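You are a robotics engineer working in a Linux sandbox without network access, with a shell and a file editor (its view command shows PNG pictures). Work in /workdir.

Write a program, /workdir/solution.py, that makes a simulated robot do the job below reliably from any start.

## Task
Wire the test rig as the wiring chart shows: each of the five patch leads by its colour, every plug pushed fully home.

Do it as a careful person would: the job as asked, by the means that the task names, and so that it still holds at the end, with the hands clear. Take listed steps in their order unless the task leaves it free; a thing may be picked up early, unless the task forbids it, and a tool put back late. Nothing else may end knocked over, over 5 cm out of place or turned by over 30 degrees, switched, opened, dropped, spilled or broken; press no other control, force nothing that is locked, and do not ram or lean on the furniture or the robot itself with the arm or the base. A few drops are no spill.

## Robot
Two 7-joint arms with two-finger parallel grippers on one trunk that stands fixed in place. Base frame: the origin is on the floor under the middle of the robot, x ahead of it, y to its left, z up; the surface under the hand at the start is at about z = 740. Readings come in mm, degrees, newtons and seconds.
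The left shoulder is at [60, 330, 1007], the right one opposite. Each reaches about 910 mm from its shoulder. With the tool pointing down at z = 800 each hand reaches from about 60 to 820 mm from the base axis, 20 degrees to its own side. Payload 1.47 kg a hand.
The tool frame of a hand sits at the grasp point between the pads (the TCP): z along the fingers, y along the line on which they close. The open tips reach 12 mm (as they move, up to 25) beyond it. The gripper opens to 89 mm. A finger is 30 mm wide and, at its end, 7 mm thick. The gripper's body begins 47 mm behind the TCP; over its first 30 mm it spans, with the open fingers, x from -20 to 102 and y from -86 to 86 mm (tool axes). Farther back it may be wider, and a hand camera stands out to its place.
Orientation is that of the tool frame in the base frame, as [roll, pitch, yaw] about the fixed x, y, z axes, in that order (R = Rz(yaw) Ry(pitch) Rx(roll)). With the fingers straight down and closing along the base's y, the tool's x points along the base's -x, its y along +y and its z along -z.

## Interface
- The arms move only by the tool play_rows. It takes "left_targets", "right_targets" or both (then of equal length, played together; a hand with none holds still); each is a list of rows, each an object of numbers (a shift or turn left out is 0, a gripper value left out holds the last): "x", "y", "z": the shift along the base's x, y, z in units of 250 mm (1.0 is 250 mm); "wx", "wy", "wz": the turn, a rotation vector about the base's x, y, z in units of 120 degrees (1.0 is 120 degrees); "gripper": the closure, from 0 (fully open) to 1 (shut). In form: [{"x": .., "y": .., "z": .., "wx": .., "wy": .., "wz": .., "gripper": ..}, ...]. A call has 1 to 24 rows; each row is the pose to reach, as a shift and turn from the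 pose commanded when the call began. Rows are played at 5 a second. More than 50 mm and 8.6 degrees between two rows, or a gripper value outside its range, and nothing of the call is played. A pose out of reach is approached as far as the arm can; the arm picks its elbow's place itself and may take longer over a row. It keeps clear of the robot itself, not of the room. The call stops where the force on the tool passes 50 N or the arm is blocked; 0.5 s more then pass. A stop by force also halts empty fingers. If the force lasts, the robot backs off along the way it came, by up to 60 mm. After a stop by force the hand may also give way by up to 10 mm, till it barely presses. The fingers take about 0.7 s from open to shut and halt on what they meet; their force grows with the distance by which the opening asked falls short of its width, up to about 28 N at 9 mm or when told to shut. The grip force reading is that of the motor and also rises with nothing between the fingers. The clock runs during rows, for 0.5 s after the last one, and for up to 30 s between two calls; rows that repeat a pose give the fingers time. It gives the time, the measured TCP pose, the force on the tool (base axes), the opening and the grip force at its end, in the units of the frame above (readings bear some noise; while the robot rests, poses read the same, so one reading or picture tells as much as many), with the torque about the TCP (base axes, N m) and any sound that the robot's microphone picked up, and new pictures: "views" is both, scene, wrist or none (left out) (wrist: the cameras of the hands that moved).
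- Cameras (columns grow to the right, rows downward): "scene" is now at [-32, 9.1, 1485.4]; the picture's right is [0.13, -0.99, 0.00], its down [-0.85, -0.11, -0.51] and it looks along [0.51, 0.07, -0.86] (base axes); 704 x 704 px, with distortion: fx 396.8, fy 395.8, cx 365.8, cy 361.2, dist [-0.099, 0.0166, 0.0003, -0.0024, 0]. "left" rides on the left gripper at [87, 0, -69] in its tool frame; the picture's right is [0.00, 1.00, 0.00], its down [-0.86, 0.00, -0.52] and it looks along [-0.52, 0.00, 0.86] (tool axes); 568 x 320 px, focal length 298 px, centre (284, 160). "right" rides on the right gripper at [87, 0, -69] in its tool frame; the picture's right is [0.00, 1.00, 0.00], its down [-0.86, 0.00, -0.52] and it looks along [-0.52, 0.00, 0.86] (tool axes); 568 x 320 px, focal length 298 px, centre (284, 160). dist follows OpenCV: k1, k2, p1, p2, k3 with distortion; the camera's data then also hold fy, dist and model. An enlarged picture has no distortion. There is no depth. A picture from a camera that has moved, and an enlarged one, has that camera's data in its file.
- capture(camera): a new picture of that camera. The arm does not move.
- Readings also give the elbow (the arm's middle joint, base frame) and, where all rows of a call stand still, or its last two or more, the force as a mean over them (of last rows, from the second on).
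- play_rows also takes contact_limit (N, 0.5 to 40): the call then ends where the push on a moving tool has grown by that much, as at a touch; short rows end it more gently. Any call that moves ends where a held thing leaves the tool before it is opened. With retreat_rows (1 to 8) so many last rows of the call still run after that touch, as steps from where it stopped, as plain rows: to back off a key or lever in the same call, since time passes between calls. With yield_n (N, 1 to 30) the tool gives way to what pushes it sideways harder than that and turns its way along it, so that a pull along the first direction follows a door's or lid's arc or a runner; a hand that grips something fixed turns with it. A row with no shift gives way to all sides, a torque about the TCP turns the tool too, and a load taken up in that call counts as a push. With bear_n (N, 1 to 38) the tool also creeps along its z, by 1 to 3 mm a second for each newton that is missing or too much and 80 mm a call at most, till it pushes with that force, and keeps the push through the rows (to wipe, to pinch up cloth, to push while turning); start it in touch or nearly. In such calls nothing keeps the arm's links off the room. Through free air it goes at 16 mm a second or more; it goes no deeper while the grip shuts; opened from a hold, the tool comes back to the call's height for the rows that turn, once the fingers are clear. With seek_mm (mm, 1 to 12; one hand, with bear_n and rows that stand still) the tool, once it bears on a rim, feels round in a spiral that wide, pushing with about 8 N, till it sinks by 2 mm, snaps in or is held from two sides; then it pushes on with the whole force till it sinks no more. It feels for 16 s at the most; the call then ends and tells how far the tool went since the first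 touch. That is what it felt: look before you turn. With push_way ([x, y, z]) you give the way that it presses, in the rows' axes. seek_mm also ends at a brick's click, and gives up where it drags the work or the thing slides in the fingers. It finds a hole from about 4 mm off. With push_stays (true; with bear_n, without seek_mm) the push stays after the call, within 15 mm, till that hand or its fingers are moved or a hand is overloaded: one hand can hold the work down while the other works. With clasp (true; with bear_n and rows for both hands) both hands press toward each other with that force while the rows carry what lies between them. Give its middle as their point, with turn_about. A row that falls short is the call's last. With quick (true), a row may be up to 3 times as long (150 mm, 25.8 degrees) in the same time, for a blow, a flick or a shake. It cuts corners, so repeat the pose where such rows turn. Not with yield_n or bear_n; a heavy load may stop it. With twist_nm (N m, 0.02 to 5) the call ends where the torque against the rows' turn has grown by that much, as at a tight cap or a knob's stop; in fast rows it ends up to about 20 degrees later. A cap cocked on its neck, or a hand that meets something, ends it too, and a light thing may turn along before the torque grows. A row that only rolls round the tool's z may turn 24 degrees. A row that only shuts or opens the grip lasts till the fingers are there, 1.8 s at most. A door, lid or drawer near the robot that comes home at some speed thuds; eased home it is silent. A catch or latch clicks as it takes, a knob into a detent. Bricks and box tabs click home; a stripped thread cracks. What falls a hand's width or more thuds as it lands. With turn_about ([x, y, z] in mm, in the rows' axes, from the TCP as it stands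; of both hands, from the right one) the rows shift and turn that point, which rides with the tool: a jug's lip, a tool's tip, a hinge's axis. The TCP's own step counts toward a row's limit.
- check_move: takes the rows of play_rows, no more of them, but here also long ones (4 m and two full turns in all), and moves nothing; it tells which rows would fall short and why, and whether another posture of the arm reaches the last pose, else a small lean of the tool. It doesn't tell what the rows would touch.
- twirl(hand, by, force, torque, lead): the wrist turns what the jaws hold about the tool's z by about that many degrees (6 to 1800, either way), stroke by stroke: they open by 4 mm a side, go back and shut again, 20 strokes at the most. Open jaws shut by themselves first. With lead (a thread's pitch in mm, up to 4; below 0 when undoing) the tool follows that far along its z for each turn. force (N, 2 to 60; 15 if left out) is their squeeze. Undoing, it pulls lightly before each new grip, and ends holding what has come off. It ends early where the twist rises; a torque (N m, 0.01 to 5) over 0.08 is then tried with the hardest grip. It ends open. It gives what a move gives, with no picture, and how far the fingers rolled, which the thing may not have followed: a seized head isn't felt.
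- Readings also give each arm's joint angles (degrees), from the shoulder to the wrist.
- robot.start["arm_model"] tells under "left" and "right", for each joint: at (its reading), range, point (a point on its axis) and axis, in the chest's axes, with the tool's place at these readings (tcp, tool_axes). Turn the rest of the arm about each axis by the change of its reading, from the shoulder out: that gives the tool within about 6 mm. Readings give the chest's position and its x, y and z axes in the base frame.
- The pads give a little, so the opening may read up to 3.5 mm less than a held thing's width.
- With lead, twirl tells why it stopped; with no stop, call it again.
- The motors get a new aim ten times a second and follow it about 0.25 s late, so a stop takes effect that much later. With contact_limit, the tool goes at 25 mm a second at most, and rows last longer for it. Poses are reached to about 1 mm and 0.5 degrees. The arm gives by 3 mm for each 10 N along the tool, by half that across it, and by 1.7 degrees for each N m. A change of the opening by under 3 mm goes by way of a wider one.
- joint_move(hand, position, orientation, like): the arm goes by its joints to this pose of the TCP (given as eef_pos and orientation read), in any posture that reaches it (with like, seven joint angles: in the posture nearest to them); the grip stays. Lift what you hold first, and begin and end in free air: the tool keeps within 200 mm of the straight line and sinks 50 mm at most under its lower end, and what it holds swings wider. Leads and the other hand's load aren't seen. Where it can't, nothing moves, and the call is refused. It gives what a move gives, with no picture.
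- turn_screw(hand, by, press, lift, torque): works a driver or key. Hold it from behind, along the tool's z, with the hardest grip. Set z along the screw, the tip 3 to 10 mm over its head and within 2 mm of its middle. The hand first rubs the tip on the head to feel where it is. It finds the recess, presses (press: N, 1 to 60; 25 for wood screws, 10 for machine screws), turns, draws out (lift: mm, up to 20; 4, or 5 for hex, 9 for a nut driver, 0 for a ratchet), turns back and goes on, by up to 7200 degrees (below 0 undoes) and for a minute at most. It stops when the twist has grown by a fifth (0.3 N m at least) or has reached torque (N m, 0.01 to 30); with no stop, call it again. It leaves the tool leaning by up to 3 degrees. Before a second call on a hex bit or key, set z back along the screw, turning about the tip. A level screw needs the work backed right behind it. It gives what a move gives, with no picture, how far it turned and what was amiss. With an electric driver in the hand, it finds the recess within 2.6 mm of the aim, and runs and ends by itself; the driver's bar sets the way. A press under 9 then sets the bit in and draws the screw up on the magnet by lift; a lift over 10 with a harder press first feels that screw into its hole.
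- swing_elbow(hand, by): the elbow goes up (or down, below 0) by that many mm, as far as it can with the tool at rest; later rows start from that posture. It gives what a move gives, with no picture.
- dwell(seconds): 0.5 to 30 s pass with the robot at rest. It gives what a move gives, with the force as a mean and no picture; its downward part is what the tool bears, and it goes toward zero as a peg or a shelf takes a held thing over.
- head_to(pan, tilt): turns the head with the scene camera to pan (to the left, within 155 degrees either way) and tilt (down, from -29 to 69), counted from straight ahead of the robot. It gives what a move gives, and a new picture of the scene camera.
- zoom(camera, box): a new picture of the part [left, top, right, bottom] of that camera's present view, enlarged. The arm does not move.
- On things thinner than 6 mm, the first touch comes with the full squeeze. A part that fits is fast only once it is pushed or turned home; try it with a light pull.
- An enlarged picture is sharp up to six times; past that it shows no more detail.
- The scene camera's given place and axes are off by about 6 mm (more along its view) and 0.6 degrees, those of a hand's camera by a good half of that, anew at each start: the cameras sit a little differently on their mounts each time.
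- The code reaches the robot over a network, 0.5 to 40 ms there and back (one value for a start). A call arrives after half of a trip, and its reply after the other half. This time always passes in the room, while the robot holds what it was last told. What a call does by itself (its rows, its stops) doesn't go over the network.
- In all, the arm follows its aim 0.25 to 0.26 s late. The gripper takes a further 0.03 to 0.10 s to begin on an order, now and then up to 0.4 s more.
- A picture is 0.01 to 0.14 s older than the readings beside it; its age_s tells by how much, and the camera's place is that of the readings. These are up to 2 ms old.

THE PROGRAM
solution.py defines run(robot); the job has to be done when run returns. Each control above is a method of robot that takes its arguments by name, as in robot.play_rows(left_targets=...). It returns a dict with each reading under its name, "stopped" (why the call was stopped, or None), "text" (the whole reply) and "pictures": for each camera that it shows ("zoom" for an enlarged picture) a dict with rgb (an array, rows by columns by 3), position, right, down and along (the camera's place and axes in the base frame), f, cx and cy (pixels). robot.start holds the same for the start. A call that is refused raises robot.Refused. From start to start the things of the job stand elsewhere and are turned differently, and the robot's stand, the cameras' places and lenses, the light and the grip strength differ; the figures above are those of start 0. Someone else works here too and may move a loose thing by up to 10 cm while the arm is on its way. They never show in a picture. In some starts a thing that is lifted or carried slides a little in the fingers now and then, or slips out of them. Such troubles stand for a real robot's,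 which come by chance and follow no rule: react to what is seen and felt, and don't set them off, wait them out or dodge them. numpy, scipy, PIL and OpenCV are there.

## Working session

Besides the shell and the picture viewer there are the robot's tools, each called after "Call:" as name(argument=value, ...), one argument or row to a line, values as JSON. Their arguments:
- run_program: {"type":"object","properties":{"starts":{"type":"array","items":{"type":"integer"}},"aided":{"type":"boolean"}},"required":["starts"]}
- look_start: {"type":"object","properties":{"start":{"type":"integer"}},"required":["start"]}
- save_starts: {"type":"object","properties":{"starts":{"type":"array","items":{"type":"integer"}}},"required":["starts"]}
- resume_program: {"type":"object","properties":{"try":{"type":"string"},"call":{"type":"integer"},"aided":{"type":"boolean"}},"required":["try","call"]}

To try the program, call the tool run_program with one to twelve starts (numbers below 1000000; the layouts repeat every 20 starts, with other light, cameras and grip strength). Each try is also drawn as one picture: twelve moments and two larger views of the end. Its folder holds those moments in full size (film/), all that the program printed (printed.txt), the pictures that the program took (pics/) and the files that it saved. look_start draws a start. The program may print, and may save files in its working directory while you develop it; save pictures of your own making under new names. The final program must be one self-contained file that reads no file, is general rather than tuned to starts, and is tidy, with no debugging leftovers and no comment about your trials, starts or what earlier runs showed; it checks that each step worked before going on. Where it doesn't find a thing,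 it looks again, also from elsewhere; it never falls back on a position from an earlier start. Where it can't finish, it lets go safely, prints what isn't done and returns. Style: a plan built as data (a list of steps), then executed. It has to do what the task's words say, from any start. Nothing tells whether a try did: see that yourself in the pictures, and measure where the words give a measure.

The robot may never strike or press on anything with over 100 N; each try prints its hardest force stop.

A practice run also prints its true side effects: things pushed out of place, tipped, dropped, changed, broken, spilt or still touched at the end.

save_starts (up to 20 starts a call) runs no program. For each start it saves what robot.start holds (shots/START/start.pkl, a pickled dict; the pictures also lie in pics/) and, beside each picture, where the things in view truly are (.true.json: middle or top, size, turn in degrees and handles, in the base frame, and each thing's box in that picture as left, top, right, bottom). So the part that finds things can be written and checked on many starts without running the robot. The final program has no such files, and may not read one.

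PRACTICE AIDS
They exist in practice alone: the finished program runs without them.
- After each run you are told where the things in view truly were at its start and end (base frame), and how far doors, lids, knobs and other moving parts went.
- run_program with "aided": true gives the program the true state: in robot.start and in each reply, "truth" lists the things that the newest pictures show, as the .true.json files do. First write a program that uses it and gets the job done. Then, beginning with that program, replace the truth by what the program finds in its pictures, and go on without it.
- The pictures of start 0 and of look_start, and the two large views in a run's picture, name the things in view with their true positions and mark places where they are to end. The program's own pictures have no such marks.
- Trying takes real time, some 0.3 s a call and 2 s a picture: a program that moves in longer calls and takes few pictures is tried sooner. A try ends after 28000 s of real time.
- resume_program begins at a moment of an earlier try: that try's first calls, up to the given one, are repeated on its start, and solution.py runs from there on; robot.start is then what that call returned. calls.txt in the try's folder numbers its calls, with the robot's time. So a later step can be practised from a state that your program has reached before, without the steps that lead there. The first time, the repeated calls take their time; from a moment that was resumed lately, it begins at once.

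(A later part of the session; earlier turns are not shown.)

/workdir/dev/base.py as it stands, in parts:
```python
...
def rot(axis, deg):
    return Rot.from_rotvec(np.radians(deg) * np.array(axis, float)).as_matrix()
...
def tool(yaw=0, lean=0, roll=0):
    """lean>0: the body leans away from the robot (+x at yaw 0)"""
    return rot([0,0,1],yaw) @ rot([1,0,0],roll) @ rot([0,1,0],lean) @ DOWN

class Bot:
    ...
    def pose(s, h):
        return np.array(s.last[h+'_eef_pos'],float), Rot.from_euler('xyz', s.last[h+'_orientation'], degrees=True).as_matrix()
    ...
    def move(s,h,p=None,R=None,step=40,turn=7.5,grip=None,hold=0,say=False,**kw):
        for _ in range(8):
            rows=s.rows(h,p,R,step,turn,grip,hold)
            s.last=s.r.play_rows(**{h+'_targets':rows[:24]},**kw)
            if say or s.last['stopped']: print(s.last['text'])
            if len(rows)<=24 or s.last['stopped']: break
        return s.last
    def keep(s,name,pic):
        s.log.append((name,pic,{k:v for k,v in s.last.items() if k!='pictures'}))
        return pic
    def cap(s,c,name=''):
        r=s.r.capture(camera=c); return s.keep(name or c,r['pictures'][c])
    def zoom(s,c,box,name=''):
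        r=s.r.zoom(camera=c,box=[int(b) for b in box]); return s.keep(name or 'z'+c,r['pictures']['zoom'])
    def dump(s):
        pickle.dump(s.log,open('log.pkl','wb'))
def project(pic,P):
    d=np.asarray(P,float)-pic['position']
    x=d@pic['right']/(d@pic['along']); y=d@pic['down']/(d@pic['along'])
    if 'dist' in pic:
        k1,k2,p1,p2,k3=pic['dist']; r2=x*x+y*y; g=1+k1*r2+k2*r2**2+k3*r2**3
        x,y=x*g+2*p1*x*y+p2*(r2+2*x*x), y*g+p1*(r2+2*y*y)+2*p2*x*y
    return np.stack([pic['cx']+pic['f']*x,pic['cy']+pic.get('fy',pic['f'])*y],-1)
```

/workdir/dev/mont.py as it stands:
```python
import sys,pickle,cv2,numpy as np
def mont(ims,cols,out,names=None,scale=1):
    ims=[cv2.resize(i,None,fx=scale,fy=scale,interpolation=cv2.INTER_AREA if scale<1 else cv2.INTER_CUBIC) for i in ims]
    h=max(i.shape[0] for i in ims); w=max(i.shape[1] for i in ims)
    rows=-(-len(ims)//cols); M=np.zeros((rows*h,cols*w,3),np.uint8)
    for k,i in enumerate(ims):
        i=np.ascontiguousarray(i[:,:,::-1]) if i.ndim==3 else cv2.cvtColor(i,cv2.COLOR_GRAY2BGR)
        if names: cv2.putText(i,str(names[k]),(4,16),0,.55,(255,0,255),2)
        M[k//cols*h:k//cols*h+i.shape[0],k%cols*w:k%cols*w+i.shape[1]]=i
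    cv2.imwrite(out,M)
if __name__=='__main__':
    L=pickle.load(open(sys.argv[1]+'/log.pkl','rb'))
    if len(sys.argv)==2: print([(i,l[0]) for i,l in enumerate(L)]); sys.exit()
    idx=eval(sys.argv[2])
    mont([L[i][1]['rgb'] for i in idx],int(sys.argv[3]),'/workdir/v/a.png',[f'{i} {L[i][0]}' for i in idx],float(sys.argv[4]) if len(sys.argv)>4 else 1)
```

```bash
cd /workdir; head -12 runs/003_start0/printed.txt | cut -c1-400; grep TOUCH runs/003_start0/printed.txt; python3 dev/mont.py runs/003_start0 "[1,2,4,5]" 2
```

```text
every row is in reach
every row is in reach
[-10.8, -29.1, 4.6, 165.9, 85.2, 85.9, 96.0] (array([ 330.1,  120.5, 1000.1]), array([[-0.80175611,  0.58851599,  0.10409646],
       [ 0.0055974 ,  0.18156246, -0.98336348],
       [-0.59762515, -0.78783501, -0.14886297]]))
clock: 19.8
left_eef_pos: [329.9, 120.5, 997.9]
left_orientation: [-101.2, -42.8, -166.1]
left_contact_force: [1.0, 0.0, 0.0]
left_torque: [0.02, 0.01, 0.02]
left_width: 31.5
left_finger_force: 0.1
TOUCH 0.85 0 13.2 [380.1, -560.9, 765.0] [-179.9, 0.0, -179.9] [0.2, -1.6, 0.5] [0.0, 0.04, -0.01] [62.5, -52.9, -100.2, 138.7, -69.6, 56.9, -168.4]
TOUCH 0.85 30 13.5 [380.2, -559.8, 769.3] [-180.0, -30.3, -179.8] [-0.4, 0.5, 0.2] [-0.02, -0.02, 0.01] [93.1, -52.7, -112.1, 115.2, -54.3, 87.9, -170.0]
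TOUCH 0.85 45 13.2 [379.6, -559.1, 768.5] [-179.9, -45.0, 179.9] [-0.8, -0.2, 0.9] [0.01, 0.04, 0.01] [107.0, -58.3, -119.6, 101.4, -51.5, 103.3, -170.0]
TOUCH 0.85 55 13.6 [380.3, -561.4, 767.0] [179.8, -55.0, -180.0] [0.0, -1.2, 1.4] [-0.01, -0.02, 0.0] [115.4, -63.7, -124.1, 90.8, -50.9, 113.8, -171.0]
TOUCH 0.85 60 13.2 [380.9, -560.4, 765.5] [-179.8, -60.2, 179.7] [-0.2, -0.3, 1.7] [0.01, 0.03, -0.01] [119.5, -67.1, -125.9, 85.2, -51.0, 119.2, -171.1]
TOUCH 0.85 65 13.6 [380.4, -558.7, 764.2] [179.6, -65.2, -179.6] [-0.2, 0.5, 1.5] [-0.01, -0.03, -0.03] [123.0, -70.4, -127.3, 80.0, -51.3, 124.4, -171.7]
TOUCH 0.85 70 13.2 [379.5, -560.3, 763.8] [-179.8, -70.0, 179.8] [-0.2, -0.6, -0.6] [-0.01, -0.01, 0.01] [126.2, -73.7, -128.7, 74.5, -52.0, 129.4, -172.5]
TOUCH 0.65 0 31.4 [380.5, -561.3, 764.9] [-179.9, 0.0, 179.9] [-0.3, 0.0, 1.4] [0.0, 0.01, 0.03] [61.3, -60.7, -97.6, 138.1, -74.6, 63.9, -166.1]
TOUCH 0.65 30 31.4 [381.4, -560.6, 769.2] [180.0, -30.0, -180.0] [0.1, -0.8, 0.5] [-0.01, 0.0, 0.02] [91.1, -57.5, -108.5, 114.5, -57.8, 91.4, -167.8]
TOUCH 0.65 45 31.4 [379.7, -560.4, 768.1] [180.0, -45.2, -179.9] [-0.2, -1.2, 1.1] [-0.01, 0.01, 0.04] [105.4, -61.6, -116.3, 100.8, -54.3, 106.2, -168.6]
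TOUCH 0.65 55 31.4 [378.9, -559.9, 766.5] [-179.7, -55.1, 179.7] [-0.6, 0.6, -0.1] [0.01, 0.01, 0.03] [113.8, -66.0, -120.9, 91.0, -53.1, 115.8, -169.1]
TOUCH 0.65 60 31.4 [380.2, -559.5, 765.3] [-179.7, -60.2, 179.7] [0.3, -0.4, 0.1] [0.04, 0.05, 0.01] [117.9, -69.0, -122.9, 85.3, -53.0, 121.0, -169.6]
TOUCH 0.65 65 31.6 [379.9, -558.7, 764.1] [180.0, -65.0, 179.9] [-0.9, 0.0, 0.7] [0.01, 0.01, -0.03] [121.5, -72.1, -124.5, 80.0, -53.1, 125.8, -170.2]
TOUCH 0.65 70 31.1 [380.2, -559.2, 764.2] [179.6, -69.8, -179.8] [0.2, -0.5, 0.6] [0.04, -0.01, 0.01] [125.0, -75.2, -125.9, 74.2, -53.5, 130.8, -171.3]
```

View /workdir/v/a.png

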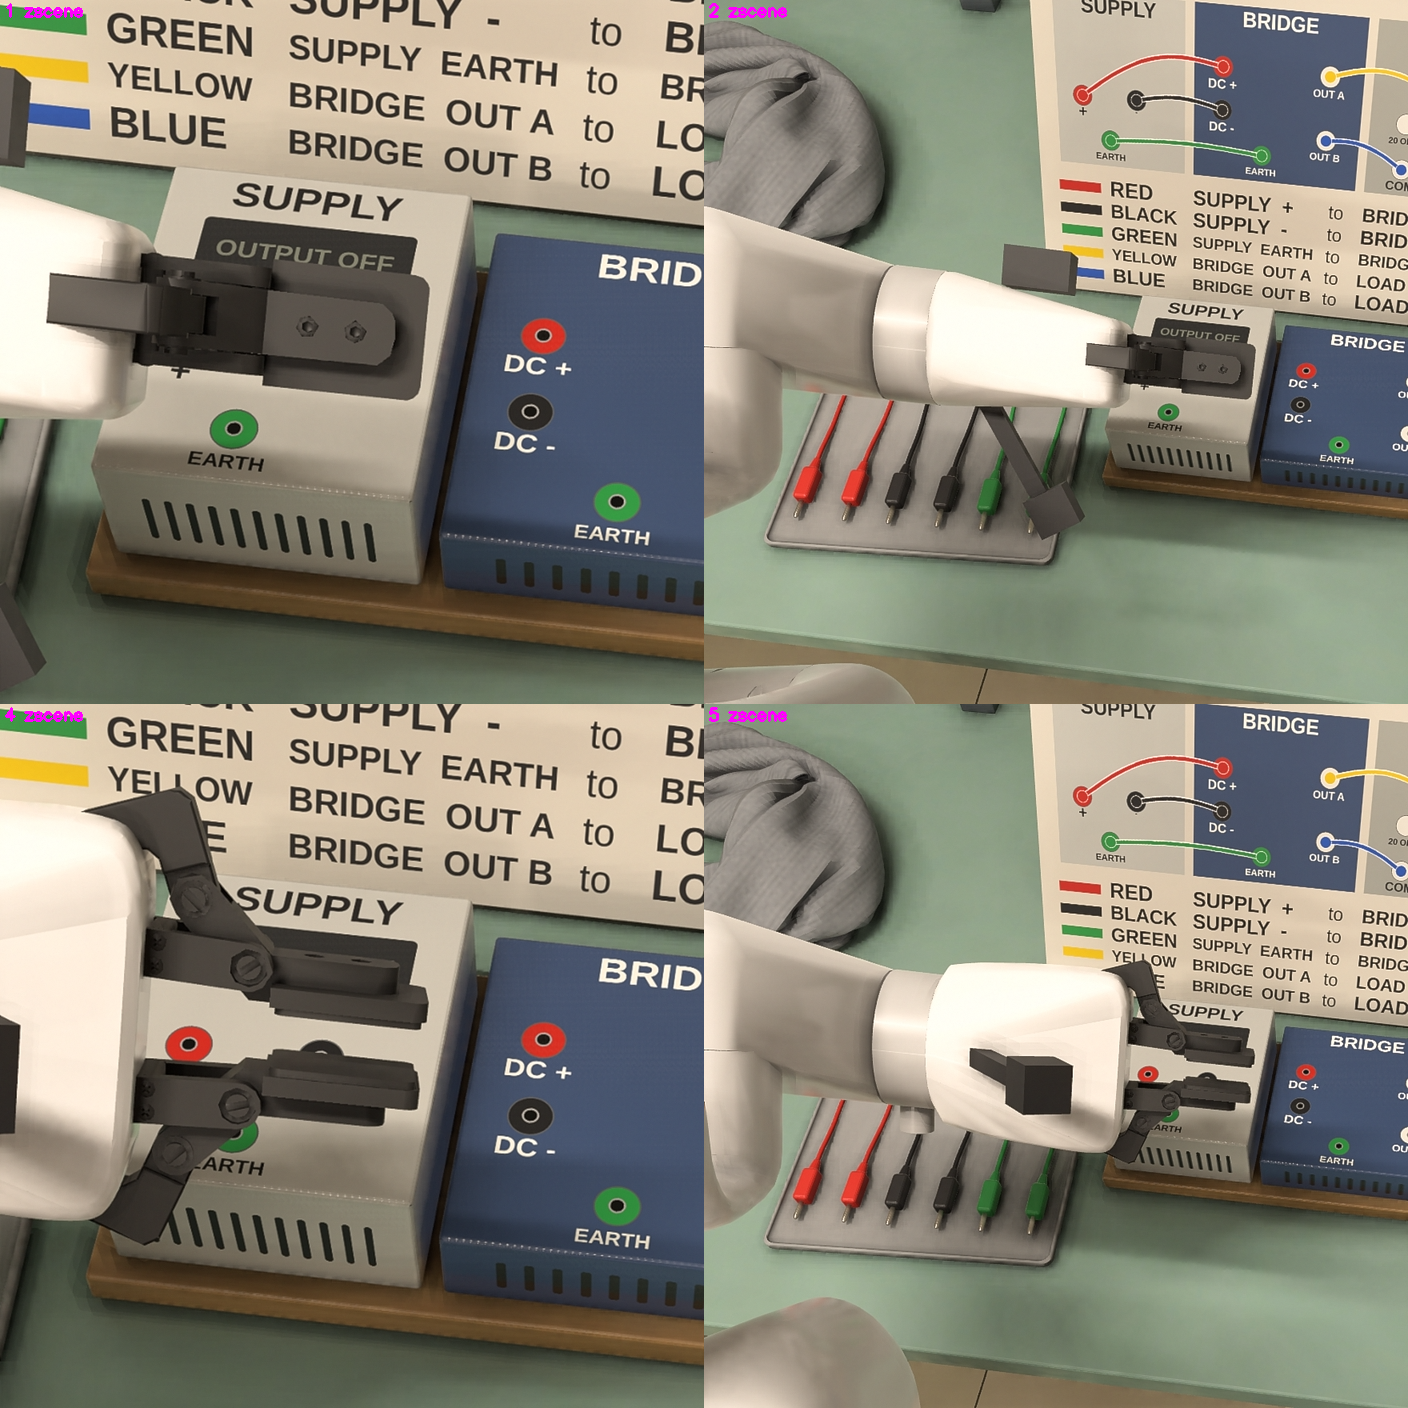

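```bash
cd /workdir; sed -i "s/if say or s.last\['stopped'\]: print(s.last\['text'\])/if say or s.last['stopped']: s.say(h)/" dev/base.py
python3 - <<'EOF'
s=open('dev/base.py').read()
s=s.replace("    def keep(s","""    def say(s,h,tag=''):
        r=s.last
        extra=[l for l in r['text'].split('\\n') if not l.startswith(('left_','right_','chest','head','clock','left j','right j'))]
        print(tag,r['clock'],r[h+'_eef_pos'],r[h+'_orientation'],'F',r.get(h+'_mean force',r[h+'_contact_force']),'w',r[h+'_width'],r[h+'_finger_force'],'q',np.round(r[h+'_joint angles']).astype(int).tolist(),' | '.join(extra)[:300])
    def keep(s""")
open('dev/base.py','w').write(s)
EOF
cat dev/base.py > solution.py; cat >> solution.py <<'EOF'
SOCK={'S+':(-15,169,812),'S-':(-15,121,812),'SE':(-50,145,812),'B+':(20,46,792),'B-':(-15,46,792),'BE':(-50,10,792),'OA':(20,-46,792),'OB':(-32,-46,792),'10':(-12,-166,792),'COM':(-50,-114,792)}
def run(robot):
    b=Bot(robot)
    T=robot.start['truth']
    rig=[t for t in T if t['name']=='test rig'][0]
    def sock(n): return rot([0,0,1],rig['yaw']+90)@np.array(SOCK[n],float)+[rig['centre'][0],rig['centre'][1],0]
    def shot(name):
        p=b.cap('scene'); u=project(p,[420,280,800]); b.zoom('scene',[u[0]-140,u[1]-140,u[0]+140,u[1]+140],name)
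    b.move('right',[380,-400,1000],tool(0,0))
    h='left'
    for col,sn in (('red','S+'),('black','S-'),('green','SE')):
        r=robot.capture(camera='scene'); T=r['truth']
        pl=max([t for t in T if t['name']==col+' banana plug'],key=lambda t:t['centre'][1]); print(pl)
        yaw=pl['yaw']+90; a=65
        p=rot([0,0,1],yaw)@[-1,0,0]
        front=np.array(pl['centre'])+p*12; front[2]=751.5
        R=tool(yaw,a)
        pt=np.array([np.cos(np.radians(a)),0,np.sin(np.radians(a))]); tt=np.array([pt[2],0,-pt[0]])
        F=np.array([-15.3,0,25])+5.5*tt+(30*pt[0]+3)*pt
        P=front-R@F
        b.move(h,P+[0,0,130],R,grip=0.65); b.move(h,P+[0,0,20],R,say=True); b.cap(h,'pre')
        b.move(h,P,R,step=6,contact_limit=4,say=True)
        b.move(h,grip=1,hold=3,say=True); b.cap(h,'grip')
        b.move(h,P+[0,0,130],R,step=20,say=True); b.cap(h,'lifted'); shot('lifted')
        R2=tool(0,a-90); S=sock(sn)
        P2=S+[0,0,16]-R2@F
        b.move(h,P2+[0,0,50],R2,step=25,turn=6,say=True); b.move(h,P2+[0,0,5],R2,step=10); b.move(h,P2+[0,0,5],R2,say=True); b.cap(h,'above'); b.zoom(h,[213,120,355,200],'above'); shot('above')
        b.move(h,P2+[0,0,-3],R2,step=3,contact_limit=3,say=True)
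        b.last=robot.play_rows(left_targets=[{'x':0}]*3,bear_n=20,seek_mm=4,push_way=[0,0,-1]); b.say(h,'seek'); print('home',P2-[0,0,16])
        b.cap(h,'in'); b.zoom(h,[213,120,355,200],'in')
        b.move(h,grip=0.72,hold=2,say=True)
        Pn=b.pose(h)[0]
        b.move(h,Pn-R2[:,2]*60,R2,step=15,say=True); b.cap(h,'out')
        b.move(h,[250,330,1050],R2); shot('after')
        print([t for t in robot.capture(camera='scene')['truth'] if 'plug' in t['name'] and t['centre'][1]>0])
    b.dump()
EOF
```

```text
(no output)
```

Call:
run_program(
  starts=[0],
  aided=true,
)

```text
start 0: the program ran to its end; ended at 93 s after 88 calls; force stops 0; side effects: none; picture: runs/004_start0/film.png
truly, at the start (base frame, mm): red patch lead middle [458.0, 471.0, 748.0]; red banana plug middle [352.0, 485.0, 751.0], turned -87.0 degrees; red banana plug middle [354.0, 445.0, 751.0], turned -87.0 degrees; black patch lead middle [462.0, 394.0, 748.0]; black banana plug middle [356.0, 409.0, 751.0], turned -87.0 degrees; black banana plug middle [358.0, 369.0, 751.0], turned -87.0 degrees; green patch lead middle [466.0, 319.0, 748.0]; green banana plug middle [360.0, 333.0, 751.0], turned -87.0 degrees; green banana plug middle [362.0, 293.0, 751.0], turned -87.0 degrees; yellow patch lead middle [424.0, -240.0, 748.0]; yellow banana plug middle [321.0, -213.0, 751.0], turned -94.0 degrees; yellow banana plug middle [319.0, -253.0, 751.0], turned -94.0 degrees; blue patch lead middle [420.0, -316.0, 748.0]; blue banana plug middle [316.0, -289.0, 751.0], turned -94.0 degrees; blue banana plug middle [314.0, -329.0, 751.0], turned -94.0 degrees; test rig middle [470.0, 40.0, 783.0], turned -90.0 degrees
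truly, at the end (base frame, mm): red patch lead middle [510.0, 220.0, 856.0]; red banana plug middle [458.0, 212.0, 827.0], turned -90.0 degrees; red banana plug middle [446.0, 274.0, 765.0], turned -75.0 degrees; black patch lead middle [515.0, 206.0, 863.0]; black banana plug middle [458.0, 164.0, 827.0], turned -88.0 degrees; black banana plug middle [465.0, 276.0, 764.0], turned -22.0 degrees; green patch lead middle [458.0, 233.0, 830.0]; green banana plug middle [422.0, 188.0, 827.0], turned -90.0 degrees; green banana plug middle [360.0, 282.0, 755.0], turned -29.0 degrees; yellow patch lead middle [424.0, -240.0, 748.0]; yellow banana plug middle [321.0, -213.0, 751.0], turned -94.0 degrees; yellow banana plug middle [319.0, -253.0, 751.0], turned -94.0 degrees; blue patch lead middle [420.0, -316.0, 748.0]; blue banana plug middle [316.0, -289.0, 751.0], turned -94.0 degrees; blue banana plug middle [314.0, -329.0, 751.0], turned -94.0 degrees; white patch lead middle [415.0, -392.0, 748.0]
69.2 [380.0, 329.5, 791.1] [-179.6, -65.2, -177.7] F [0.4, 1.0, 0.2] w 30.7 0.1 q [131, -68, -119, 96, -30, 114, -143] 
 70.5 [379.7, 332.4, 769.3] [-179.6, -65.1, -177.1] F [-0.3, -0.1, 0.6] w 30.7 0.1 q [132, -71, -120, 95, -32, 113, -143] 
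 72.0 [379.7, 332.5, 769.6] [-179.8, -64.8, -177.0] F [0.09, 0.24, 0.82] w 13.0 28.1 q [131, -71, -120, 96, -32, 113, -143] 
 74.0 [379.7, 330.8, 900.9] [-179.8, -65.1, -177.5] F [0.1, -0.1, 0.2] w 13.0 27.3 q [127, -59, -111, 96, -21, 123, -141] 
 77.9 [400.4, 184.4, 909.7] [-179.8, 25.2, -180.0] F [0.0, 0.7, -0.3] w 13.0 27.9 q [81, -46, -53, 157, -68, 52, -104] 
 80.1 [400.2, 184.7, 865.2] [-179.8, 25.0, 180.0] F [0.2, 0.2, -0.2] w 13.0 28.2 q [83, -38, -60, 159, -76, 42, -98] 
 81.3 [401.3, 184.4, 863.2] [179.9, 25.0, -179.8] F [-0.8, 0.9, 0.9] w 13.0 27.6 q [84, -37, -61, 158, -76, 42, -98] stopped in row 3 (left hand): the force on the tool changed by as much as was asked; the commanded pose now lies on the row's line, as far along as the tool got
seek 88.6 [403.8, 187.4, 846.3] [179.7, 27.4, -179.7] F [-1.26, 0.55, 8.03] w 13.0 27.8 q [83, -32, -63, 160, -83, 36, -91] the left tool went since the first touch: [2.3, 3.1, -16.8] | heard: snap | stopped in row 3 (left hand): it sank and bears again, or is held from two sides; the commanded pose is now the measured one
home [401.06803431 185.         843.87018312]
 90.0 [404.6, 187.6, 846.2] [179.7, 27.5, -179.7] F [0.09, -0.05, -0.03] w 24.8 0.1 q [83, -32, -63, 159, -83, 36, -91] 
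 91.3 [378.3, 187.5, 900.4] [179.8, 24.9, -179.9] F [0.3, -0.1, -0.1] w 24.8 0.0 q [78, -47, -49, 161, -68, 52, -103] 
[{'name': 'red banana plug', 'centre': [458.0, 212.0, 827.0], 'size': [13.0, 13.0, 56.0], 'yaw': -90.0, 'tilt': 0, 'foot_top_z': [799.0, 855.0]}, {'name': 'red banana plug', 'centre': [446.0, 274.0, 765.0], 'size': [13.0, 13.0, 56.0], 'yaw': -75.0, 'tilt': 47, 'foot_top_z': [739.0, 790.0]}, {'name': 'black banana plug', 'centre': [458.0, 164.0, 827.0], 'size': [13.0, 13.0, 56.0], 'yaw': -88.0, 'tilt': 0, 'foot_top_z': [799.0, 855.0]}, {'name': 'black banana plug', 'centre': [465.0, 276.0, 764.0], 'size': [13.0, 13.0, 56.0], 'yaw': -22.0, 'tilt': 48, 'foot_top_z': [740.0, 789.0]}, {'name': 'green banana plug', 'centre': [422.0, 188.0, 827.0], 'size': [13.0, 13.0, 56.0], 'yaw': -90.0, 'tilt': 0, 'foot_top_z': [799.0, 855.0]}, {'name': 'green banana plug', 'centre': [360.0, 282.0, 755.0], 'size': [13.0, 13.0, 56.0], 'yaw': -29.0, 'tilt': 73, 'foot_top_z': [740.0, 769.0]}]
```

```bash
cd /workdir; head -16 runs/004_start0/printed.txt | cut -c1-330; python3 dev/mont.py runs/004_start0; python3 dev/mont.py runs/004_start0 "[0,1,2,5,6,9,10,11,19]" 3; cp v/a.png v/b.png;  python3 dev/mont.py runs/004_start0 "[4,8,13,22,27,41]" 3 0.8
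```

```text
{'name': 'red banana plug', 'centre': [352.0, 485.0, 751.0], 'size': [13.0, 13.0, 56.0], 'yaw': -87.0, 'tilt': 90, 'foot_top_z': [745.0, 758.0]}
 6.0 [372.2, 483.4, 791.9] [-179.7, -65.3, -177.4] F [-0.3, -0.6, -0.4] w 30.9 0.1 q [122, -66, -124, 90, -40, 122, -160] 
 7.7 [372.2, 487.0, 773.1] [179.9, -65.1, -177.0] F [0.7, 0.9, 1.7] w 30.9 0.1 q [122, -68, -125, 89, -42, 121, -160] stopped in row 4 (left hand): the force on the tool changed by as much as was asked; the commanded pose now lies on the row's line, as far along as the tool got
 9.4 [372.2, 487.0, 773.1] [179.9, -65.1, -177.0] F [-0.38, -0.02, 0.34] w 12.8 27.6 q [122, -68, -125, 89, -42, 121, -160] 
 11.4 [372.7, 485.7, 900.7] [179.9, -64.8, -177.0] F [-0.3, -0.4, -0.5] w 12.8 28.5 q [118, -56, -116, 90, -34, 131, -161] 
 15.0 [435.7, 209.4, 909.1] [180.0, 25.2, 179.8] F [-0.2, -0.9, 0.4] w 12.8 28.0 q [76, -39, -56, 154, -66, 44, -112] 
 17.3 [436.3, 208.9, 863.9] [-179.9, 24.7, -179.8] F [-0.4, 0.5, -0.5] w 12.8 28.2 q [79, -29, -64, 155, -72, 33, -106] 
 18.5 [436.4, 208.8, 863.2] [-179.9, 24.7, -179.8] F [0.9, -0.5, 0.7] w 12.8 27.5 q [79, -29, -64, 155, -72, 33, -106] stopped in row 2 (left hand): the force on the tool changed by as much as was asked; the commanded pose now lies on the row's line, as far along as the tool got
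seek 25.4 [435.9, 211.8, 846.1] [-179.4, 27.2, -179.5] F [-1.19, 0.46, 8.29] w 12.8 27.6 q [78, -23, -66, 156, -80, 25, -98] the left tool went since the first touch: [-0.4, 3.5, -16.8] | heard: snap | stopped in row 3 (left hand): it sank and bears again, or is held from two sides; the commanded pose is now the measured one
home [436.06803431 209.         843.87018312]
 26.8 [435.9, 211.8, 846.1] [-179.5, 27.2, -179.5] F [0.15, -0.02, 0.05] w 24.7 0.1 q [78, -23, -66, 156, -80, 25, -98] 
 28.1 [410.1, 212.4, 899.9] [-179.8, 25.2, -179.8] F [0.5, -0.1, -0.1] w 24.7 0.0 q [70, -41, -51, 159, -66, 44, -110] 
[{'name': 'red banana plug', 'centre': [458.0, 212.0, 827.0], 'size': [13.0, 13.0, 56.0], 'yaw': -90.0, 'tilt': 1, 'foot_top_z': [799.0, 855.0]}, {'name': 'red banana plug', 'centre': [416.0, 404.0, 759.0], 'size': [13.0, 13.0, 56.0], 'yaw': 29.0, 'tilt': 76, 'foot_top_z': [744.0, 773.0]}, {'name': 'black banana plug', 'centre':
{'name': 'black banana plug', 'centre': [358.0, 405.0, 752.0], 'size': [13.0, 13.0, 56.0], 'yaw': -88.0, 'tilt': 90, 'foot_top_z': [745.0, 758.0]}
 34.8 [376.3, 404.4, 791.8] [179.9, -65.0, -178.0] F [0.3, 0.4, 0.0] w 30.7 0.1 q [126, -66, -121, 95, -35, 118, -152] 
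 36.2 [378.0, 407.2, 769.2] [179.9, -64.9, -177.9] F [0.1, 0.6, 0.2] w 30.7 0.1 q [127, -68, -123, 94, -37, 117, -152] 
[(0, 'pre'), (1, 'grip'), (2, 'lifted'), (3, 'scene'), (4, 'lifted'), (5, 'above'), (6, 'above'), (7, 'scene'), (8, 'above'), (9, 'in'), (10, 'in'), (11, 'out'), (12, 'scene'), (13, 'after'), (14, 'pre'), (15, 'grip'), (16, 'lifted'), (17, 'scene'), (18, 'lifted'), (19, 'above'), (20, 'above'), (21, 'scene'), (22, 'above'), (23, 'in'), (24, 'in'), (25, 'out'), (26, 'scene'), (27, 'after'), (28, 'pre'), (29, 'grip'), (30, 'lifted'), (31, 'scene'), (32, 'lifted'), (33, 'above'), (34, 'above'), (35, 'scene'), (36, 'above'), (37, 'in'), (38, 'in'), (39, 'out'), (40, 'scene'), (41, 'after')]
```

View /workdir/v/b.png

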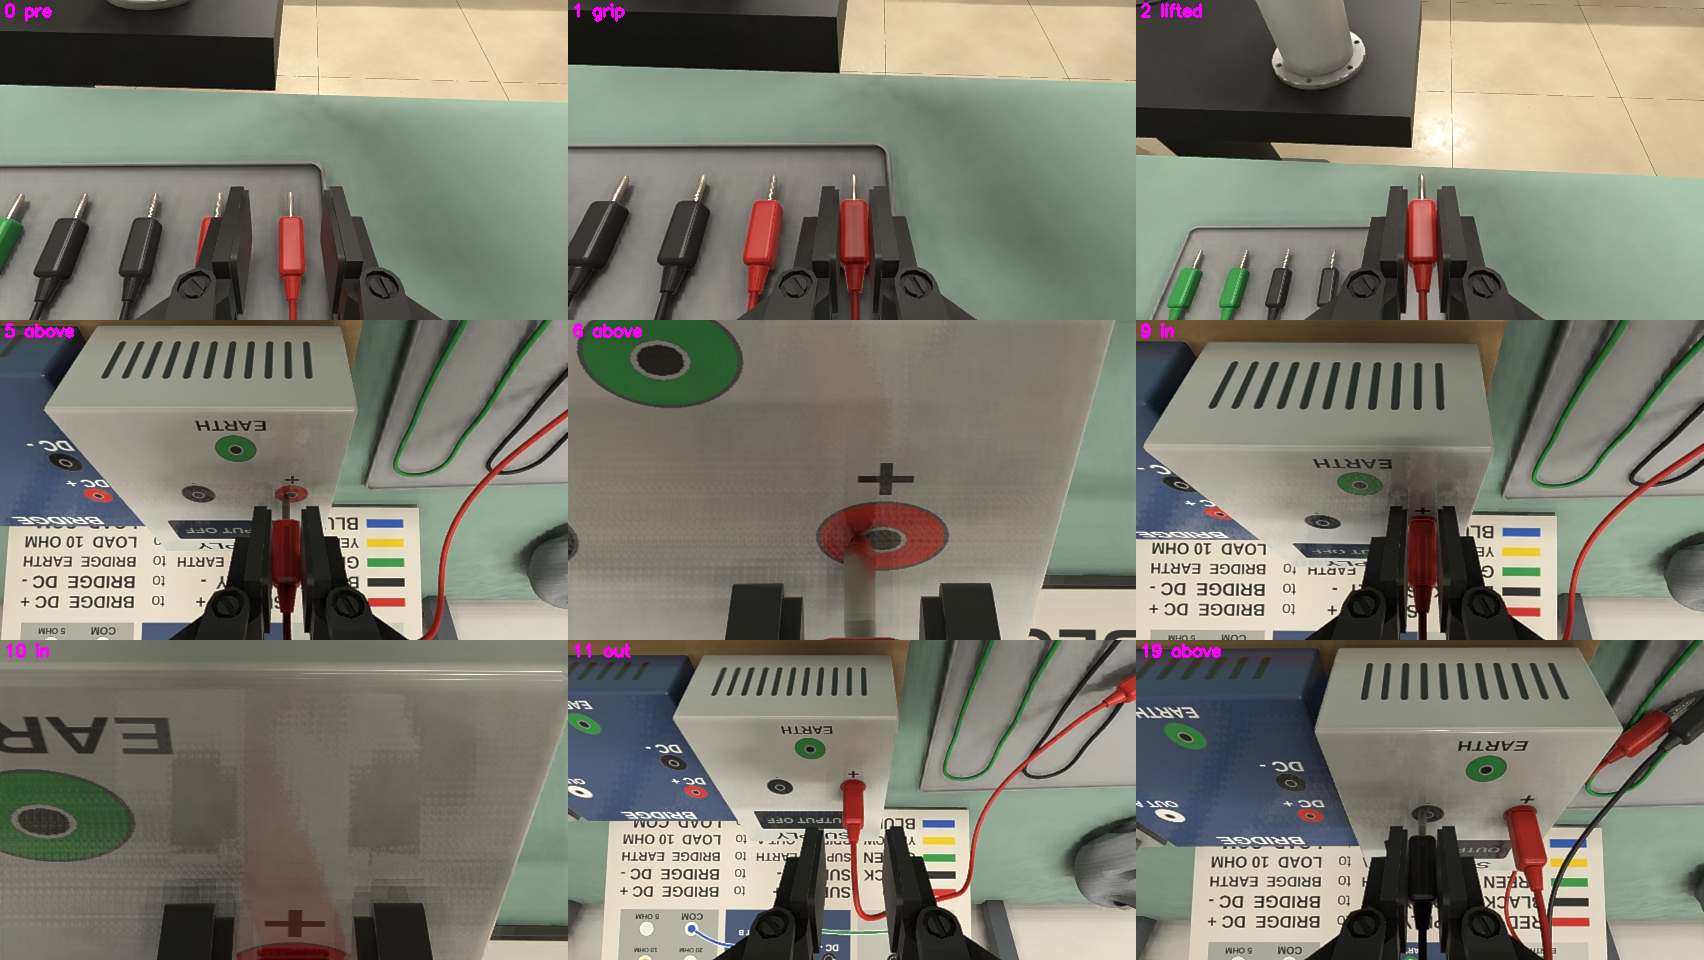

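View /workdir/v/a.png

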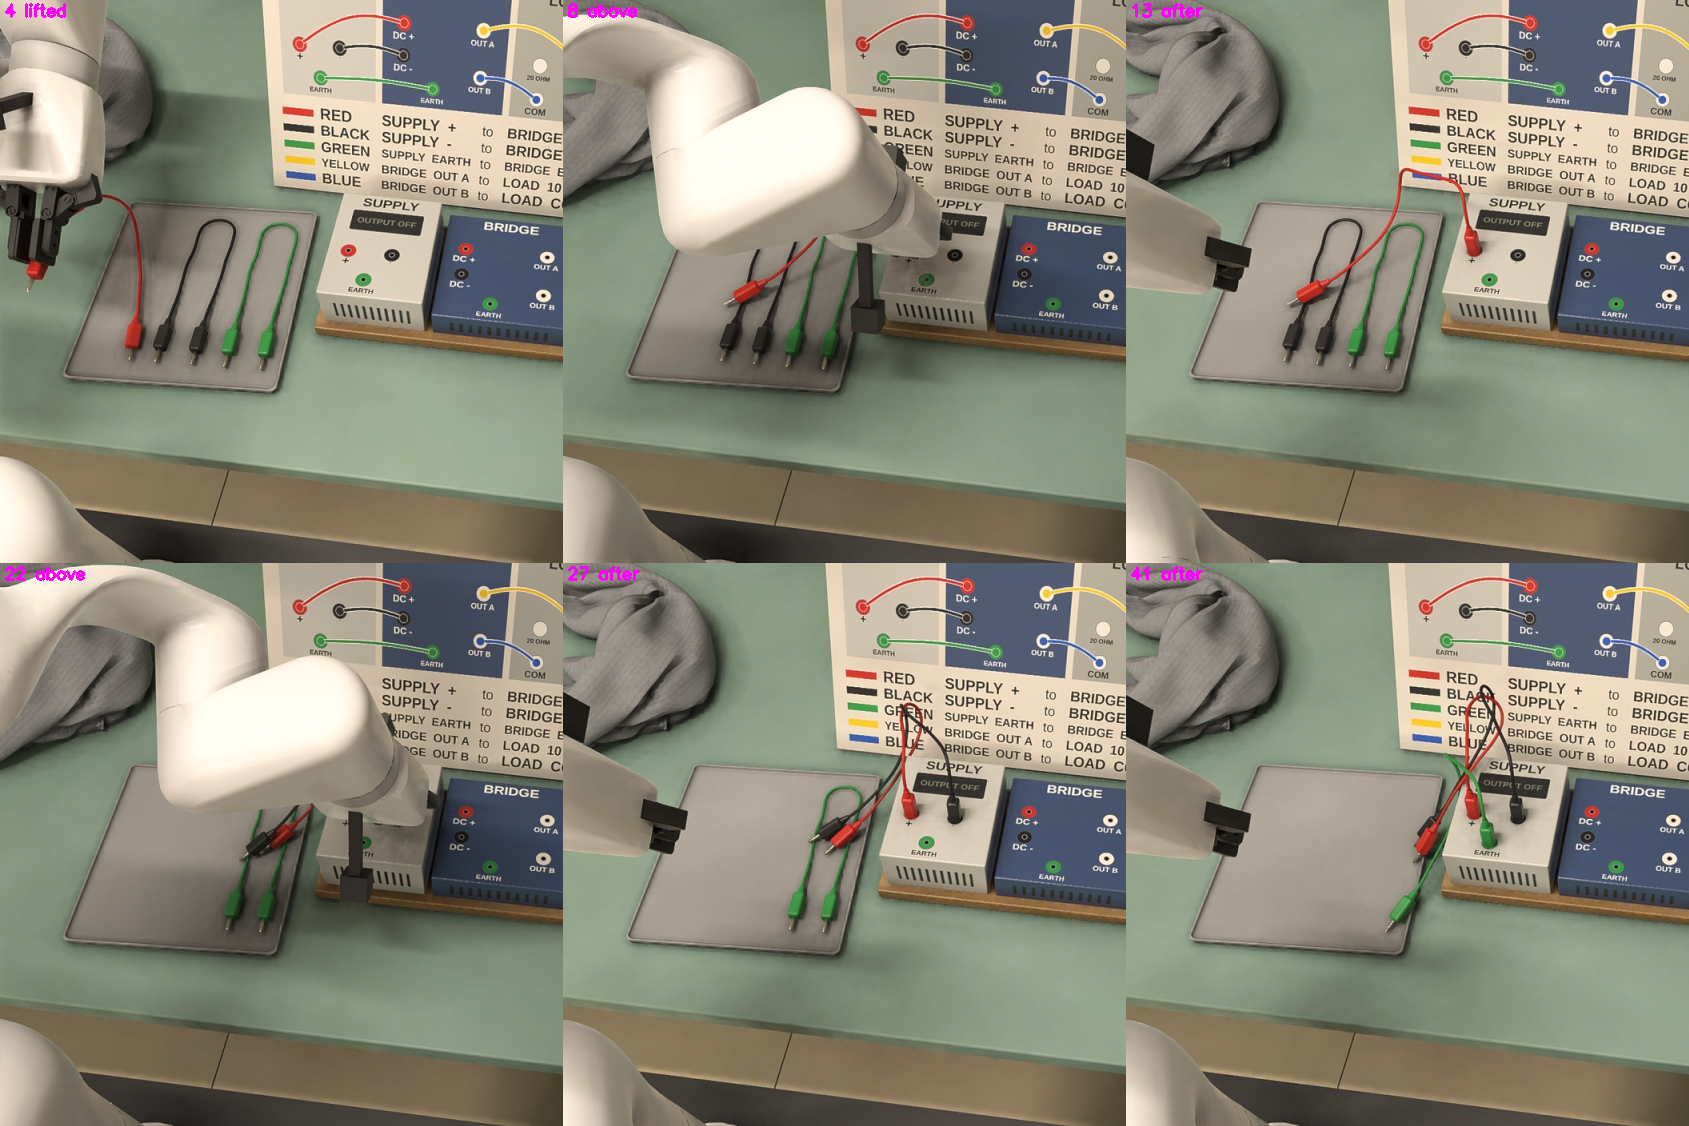

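```bash
cd /workdir; cat > dev/o.py <<'EOF'
import sys; sys.path.insert(0,'dev')
from base import *
from mont import mont
import json
ims=[]
for i in (0,2,7,10,17,18):
    s=pickle.load(open(f'shots/{i}/start.pkl','rb')); p=s['pictures']['scene']
    t=[x for x in json.load(open(f'shots/{i}/pics/000_scene.true.json'))['things'] if x['name']=='test rig']
    c=t[0]['centre'] if t else [410,-65,0]
    Y,X=np.meshgrid(c[1]-np.arange(-600,600,1.5),c[0]-np.arange(-450,350,1.5))
    uv=project(p,np.stack([X,Y,0*X+740],-1)).astype(np.float32)-.5
    o=cv2.remap(p['rgb'],uv[...,0],uv[...,1],cv2.INTER_CUBIC)
    for k in range(-400,350,100): cv2.line(o,(0,int((k+450)/1.5)),(800,int((k+450)/1.5)),(255,255,0) if k else (255,0,0),1)
    for k in range(-600,600,200): cv2.line(o,(int((k+600)/1.5),0),(int((k+600)/1.5),600),(255,255,0) if k else (255,0,0),1)
    ims.append(o)
mont(ims,2,'v/a.png',(0,2,7,10,17,18),.85)
EOF
python3 dev/o.py
```

```text
(no output)
```

View /workdir/v/a.png

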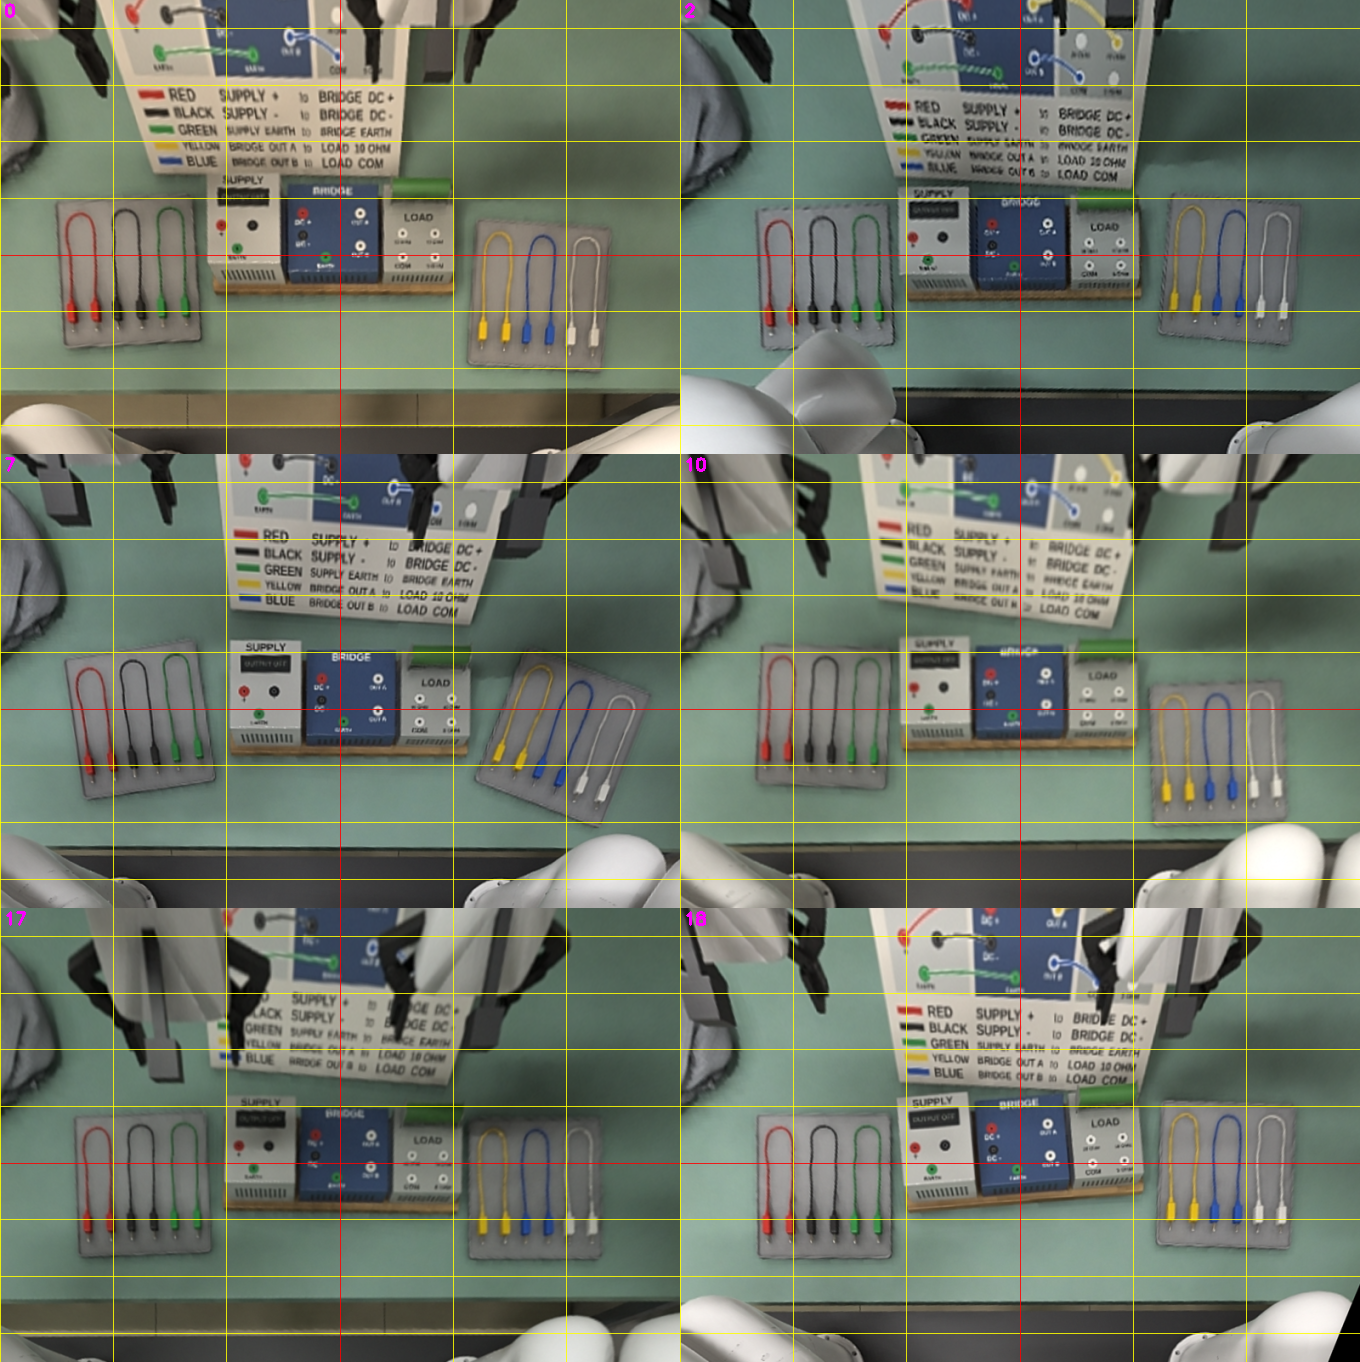

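```bash
cd /workdir; cat dev/base.py > solution.py; cat >> solution.py <<'EOF'
SOCK={'S+':(-12,172,815),'S-':(-12,124,815),'SE':(-48,148,815),'B+':(22,50,795),'B-':(-13,50,795),'BE':(-48,14,795),'OA':(22,-42,795),'OB':(-30,-42,795),'10':(-10,-162,795),'COM':(-48,-110,795)}
def run(robot):
    b=Bot(robot)
    T=robot.start['truth']
    rig=[t for t in T if t['name']=='test rig'][0]
    def rp(v): return rot([0,0,1],rig['yaw']+90)@np.array(v,float)+[rig['centre'][0],rig['centre'][1],0]
    def sock(n): return rp(SOCK[n])
    def shot(name):
        p=robot.capture(camera='scene')['pictures']['scene']; u=project(p,rp([-100,60*sg,850])); b.zoom('scene',[u[0]-170,u[1]-170,u[0]+170,u[1]+170],name)
    def tr(tag):
        print('  T',tag,[(t['centre'],t.get('yaw'),t.get('tilt'),t.get('corners')) for t in b.last['truth'] if t['name'].startswith(col)])
    b.move('right',[330,-450,1050],tool(0,0)); b.move('left',[330,450,1050],tool(0,0))
    for h,col,sn in (('left','red','S+'),('right','yellow','10')):
        sg=1 if h=='left' else -1
        r=robot.capture(camera='scene'); T=r['truth']+T
        pl=max([t for t in T if t['name']==col+' banana plug'],key=lambda t:sg*t['centre'][1]); print(pl)
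        yaw=pl['yaw']+90; a=58
        p=rot([0,0,1],yaw)@[-1,0,0]
        front=np.array(pl['centre'])+p*12; front[2]=751.5
        R=tool(yaw,a)
        pt=np.array([np.cos(np.radians(a)),0,np.sin(np.radians(a))]); tt=np.array([pt[2],0,-pt[0]])
        F=np.array([-15.3,0,25])+5.5*tt+(30*pt[0]+3)*pt
        P=front-R@F
        b.move(h,P+[0,0,130],R,grip=0.68); b.move(h,P+[0,0,20],R)
        b.move(h,P,R,step=6,contact_limit=4)
        b.move(h,grip=1,hold=3,say=True); b.cap(h,'grip')
        R2=tool(0,a-90); S=sock(sn)
        b.move(h,P+[0,0,100],R,step=20); tr('lift1')
        b.move(h,P+[-30,-20*sg,290],R2,step=20,turn=6,hold=3,say=True); tr('lift2'); b.cap(h,'hang')
        Q=rp([-170,SOCK[sn][1]-90*sg,P[2]+290])
        b.move(h,Q,R2,step=20,hold=5,say=True); tr('over'); shot('over')
        for k in range(1,5):
            b.move(h,Q-[0,0,30*k],R2,step=10); tr('down%d'%k)
        shot('down')
        P2=S+[0,0,16]-R2@F
        b.move(h,P2+[0,0,30],R2,step=15,say=True); tr('near'); b.move(h,P2+[0,0,5],R2,step=10); b.move(h,P2+[0,0,5],R2,say=True); b.cap(h,'above'); shot('above')
        b.move(h,P2+[0,0,-3],R2,step=3,contact_limit=3,say=True)
        b.last=robot.play_rows(**{h+'_targets':[{'x':0}]*3},bear_n=20,seek_mm=4,push_way=[0,0,-1]); b.say(h,'seek'); print('home',P2-[0,0,16])
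        if h=='right':
            for f in (3,6,9,12,15):
                b.last=robot.play_rows(**{h+'_targets':[{'x':0}]*5},bear_n=f,push_way=[0,0,1]); b.say(h,'pull%d'%f); tr('pull')
                if b.pose(h)[0][2]>P2[2]-10: break
            b.last=robot.play_rows(**{h+'_targets':[{'x':0}]*3},bear_n=20,seek_mm=4,push_way=[0,0,-1]); b.say(h,'seek')
        b.move(h,grip=0.72,hold=2)
        Pn=b.pose(h)[0]
        b.move(h,Pn-R2[:,2]*60,R2,step=15); tr('out'); b.cap(h,'out')
        b.move(h,Pn-R2[:,2]*60+[0,sg*100,100],R2,step=15)
        b.move(h,[300,450*sg,1050],R2); shot('after'); tr('after')
    b.dump()
EOF
```

```text
(no output)
```

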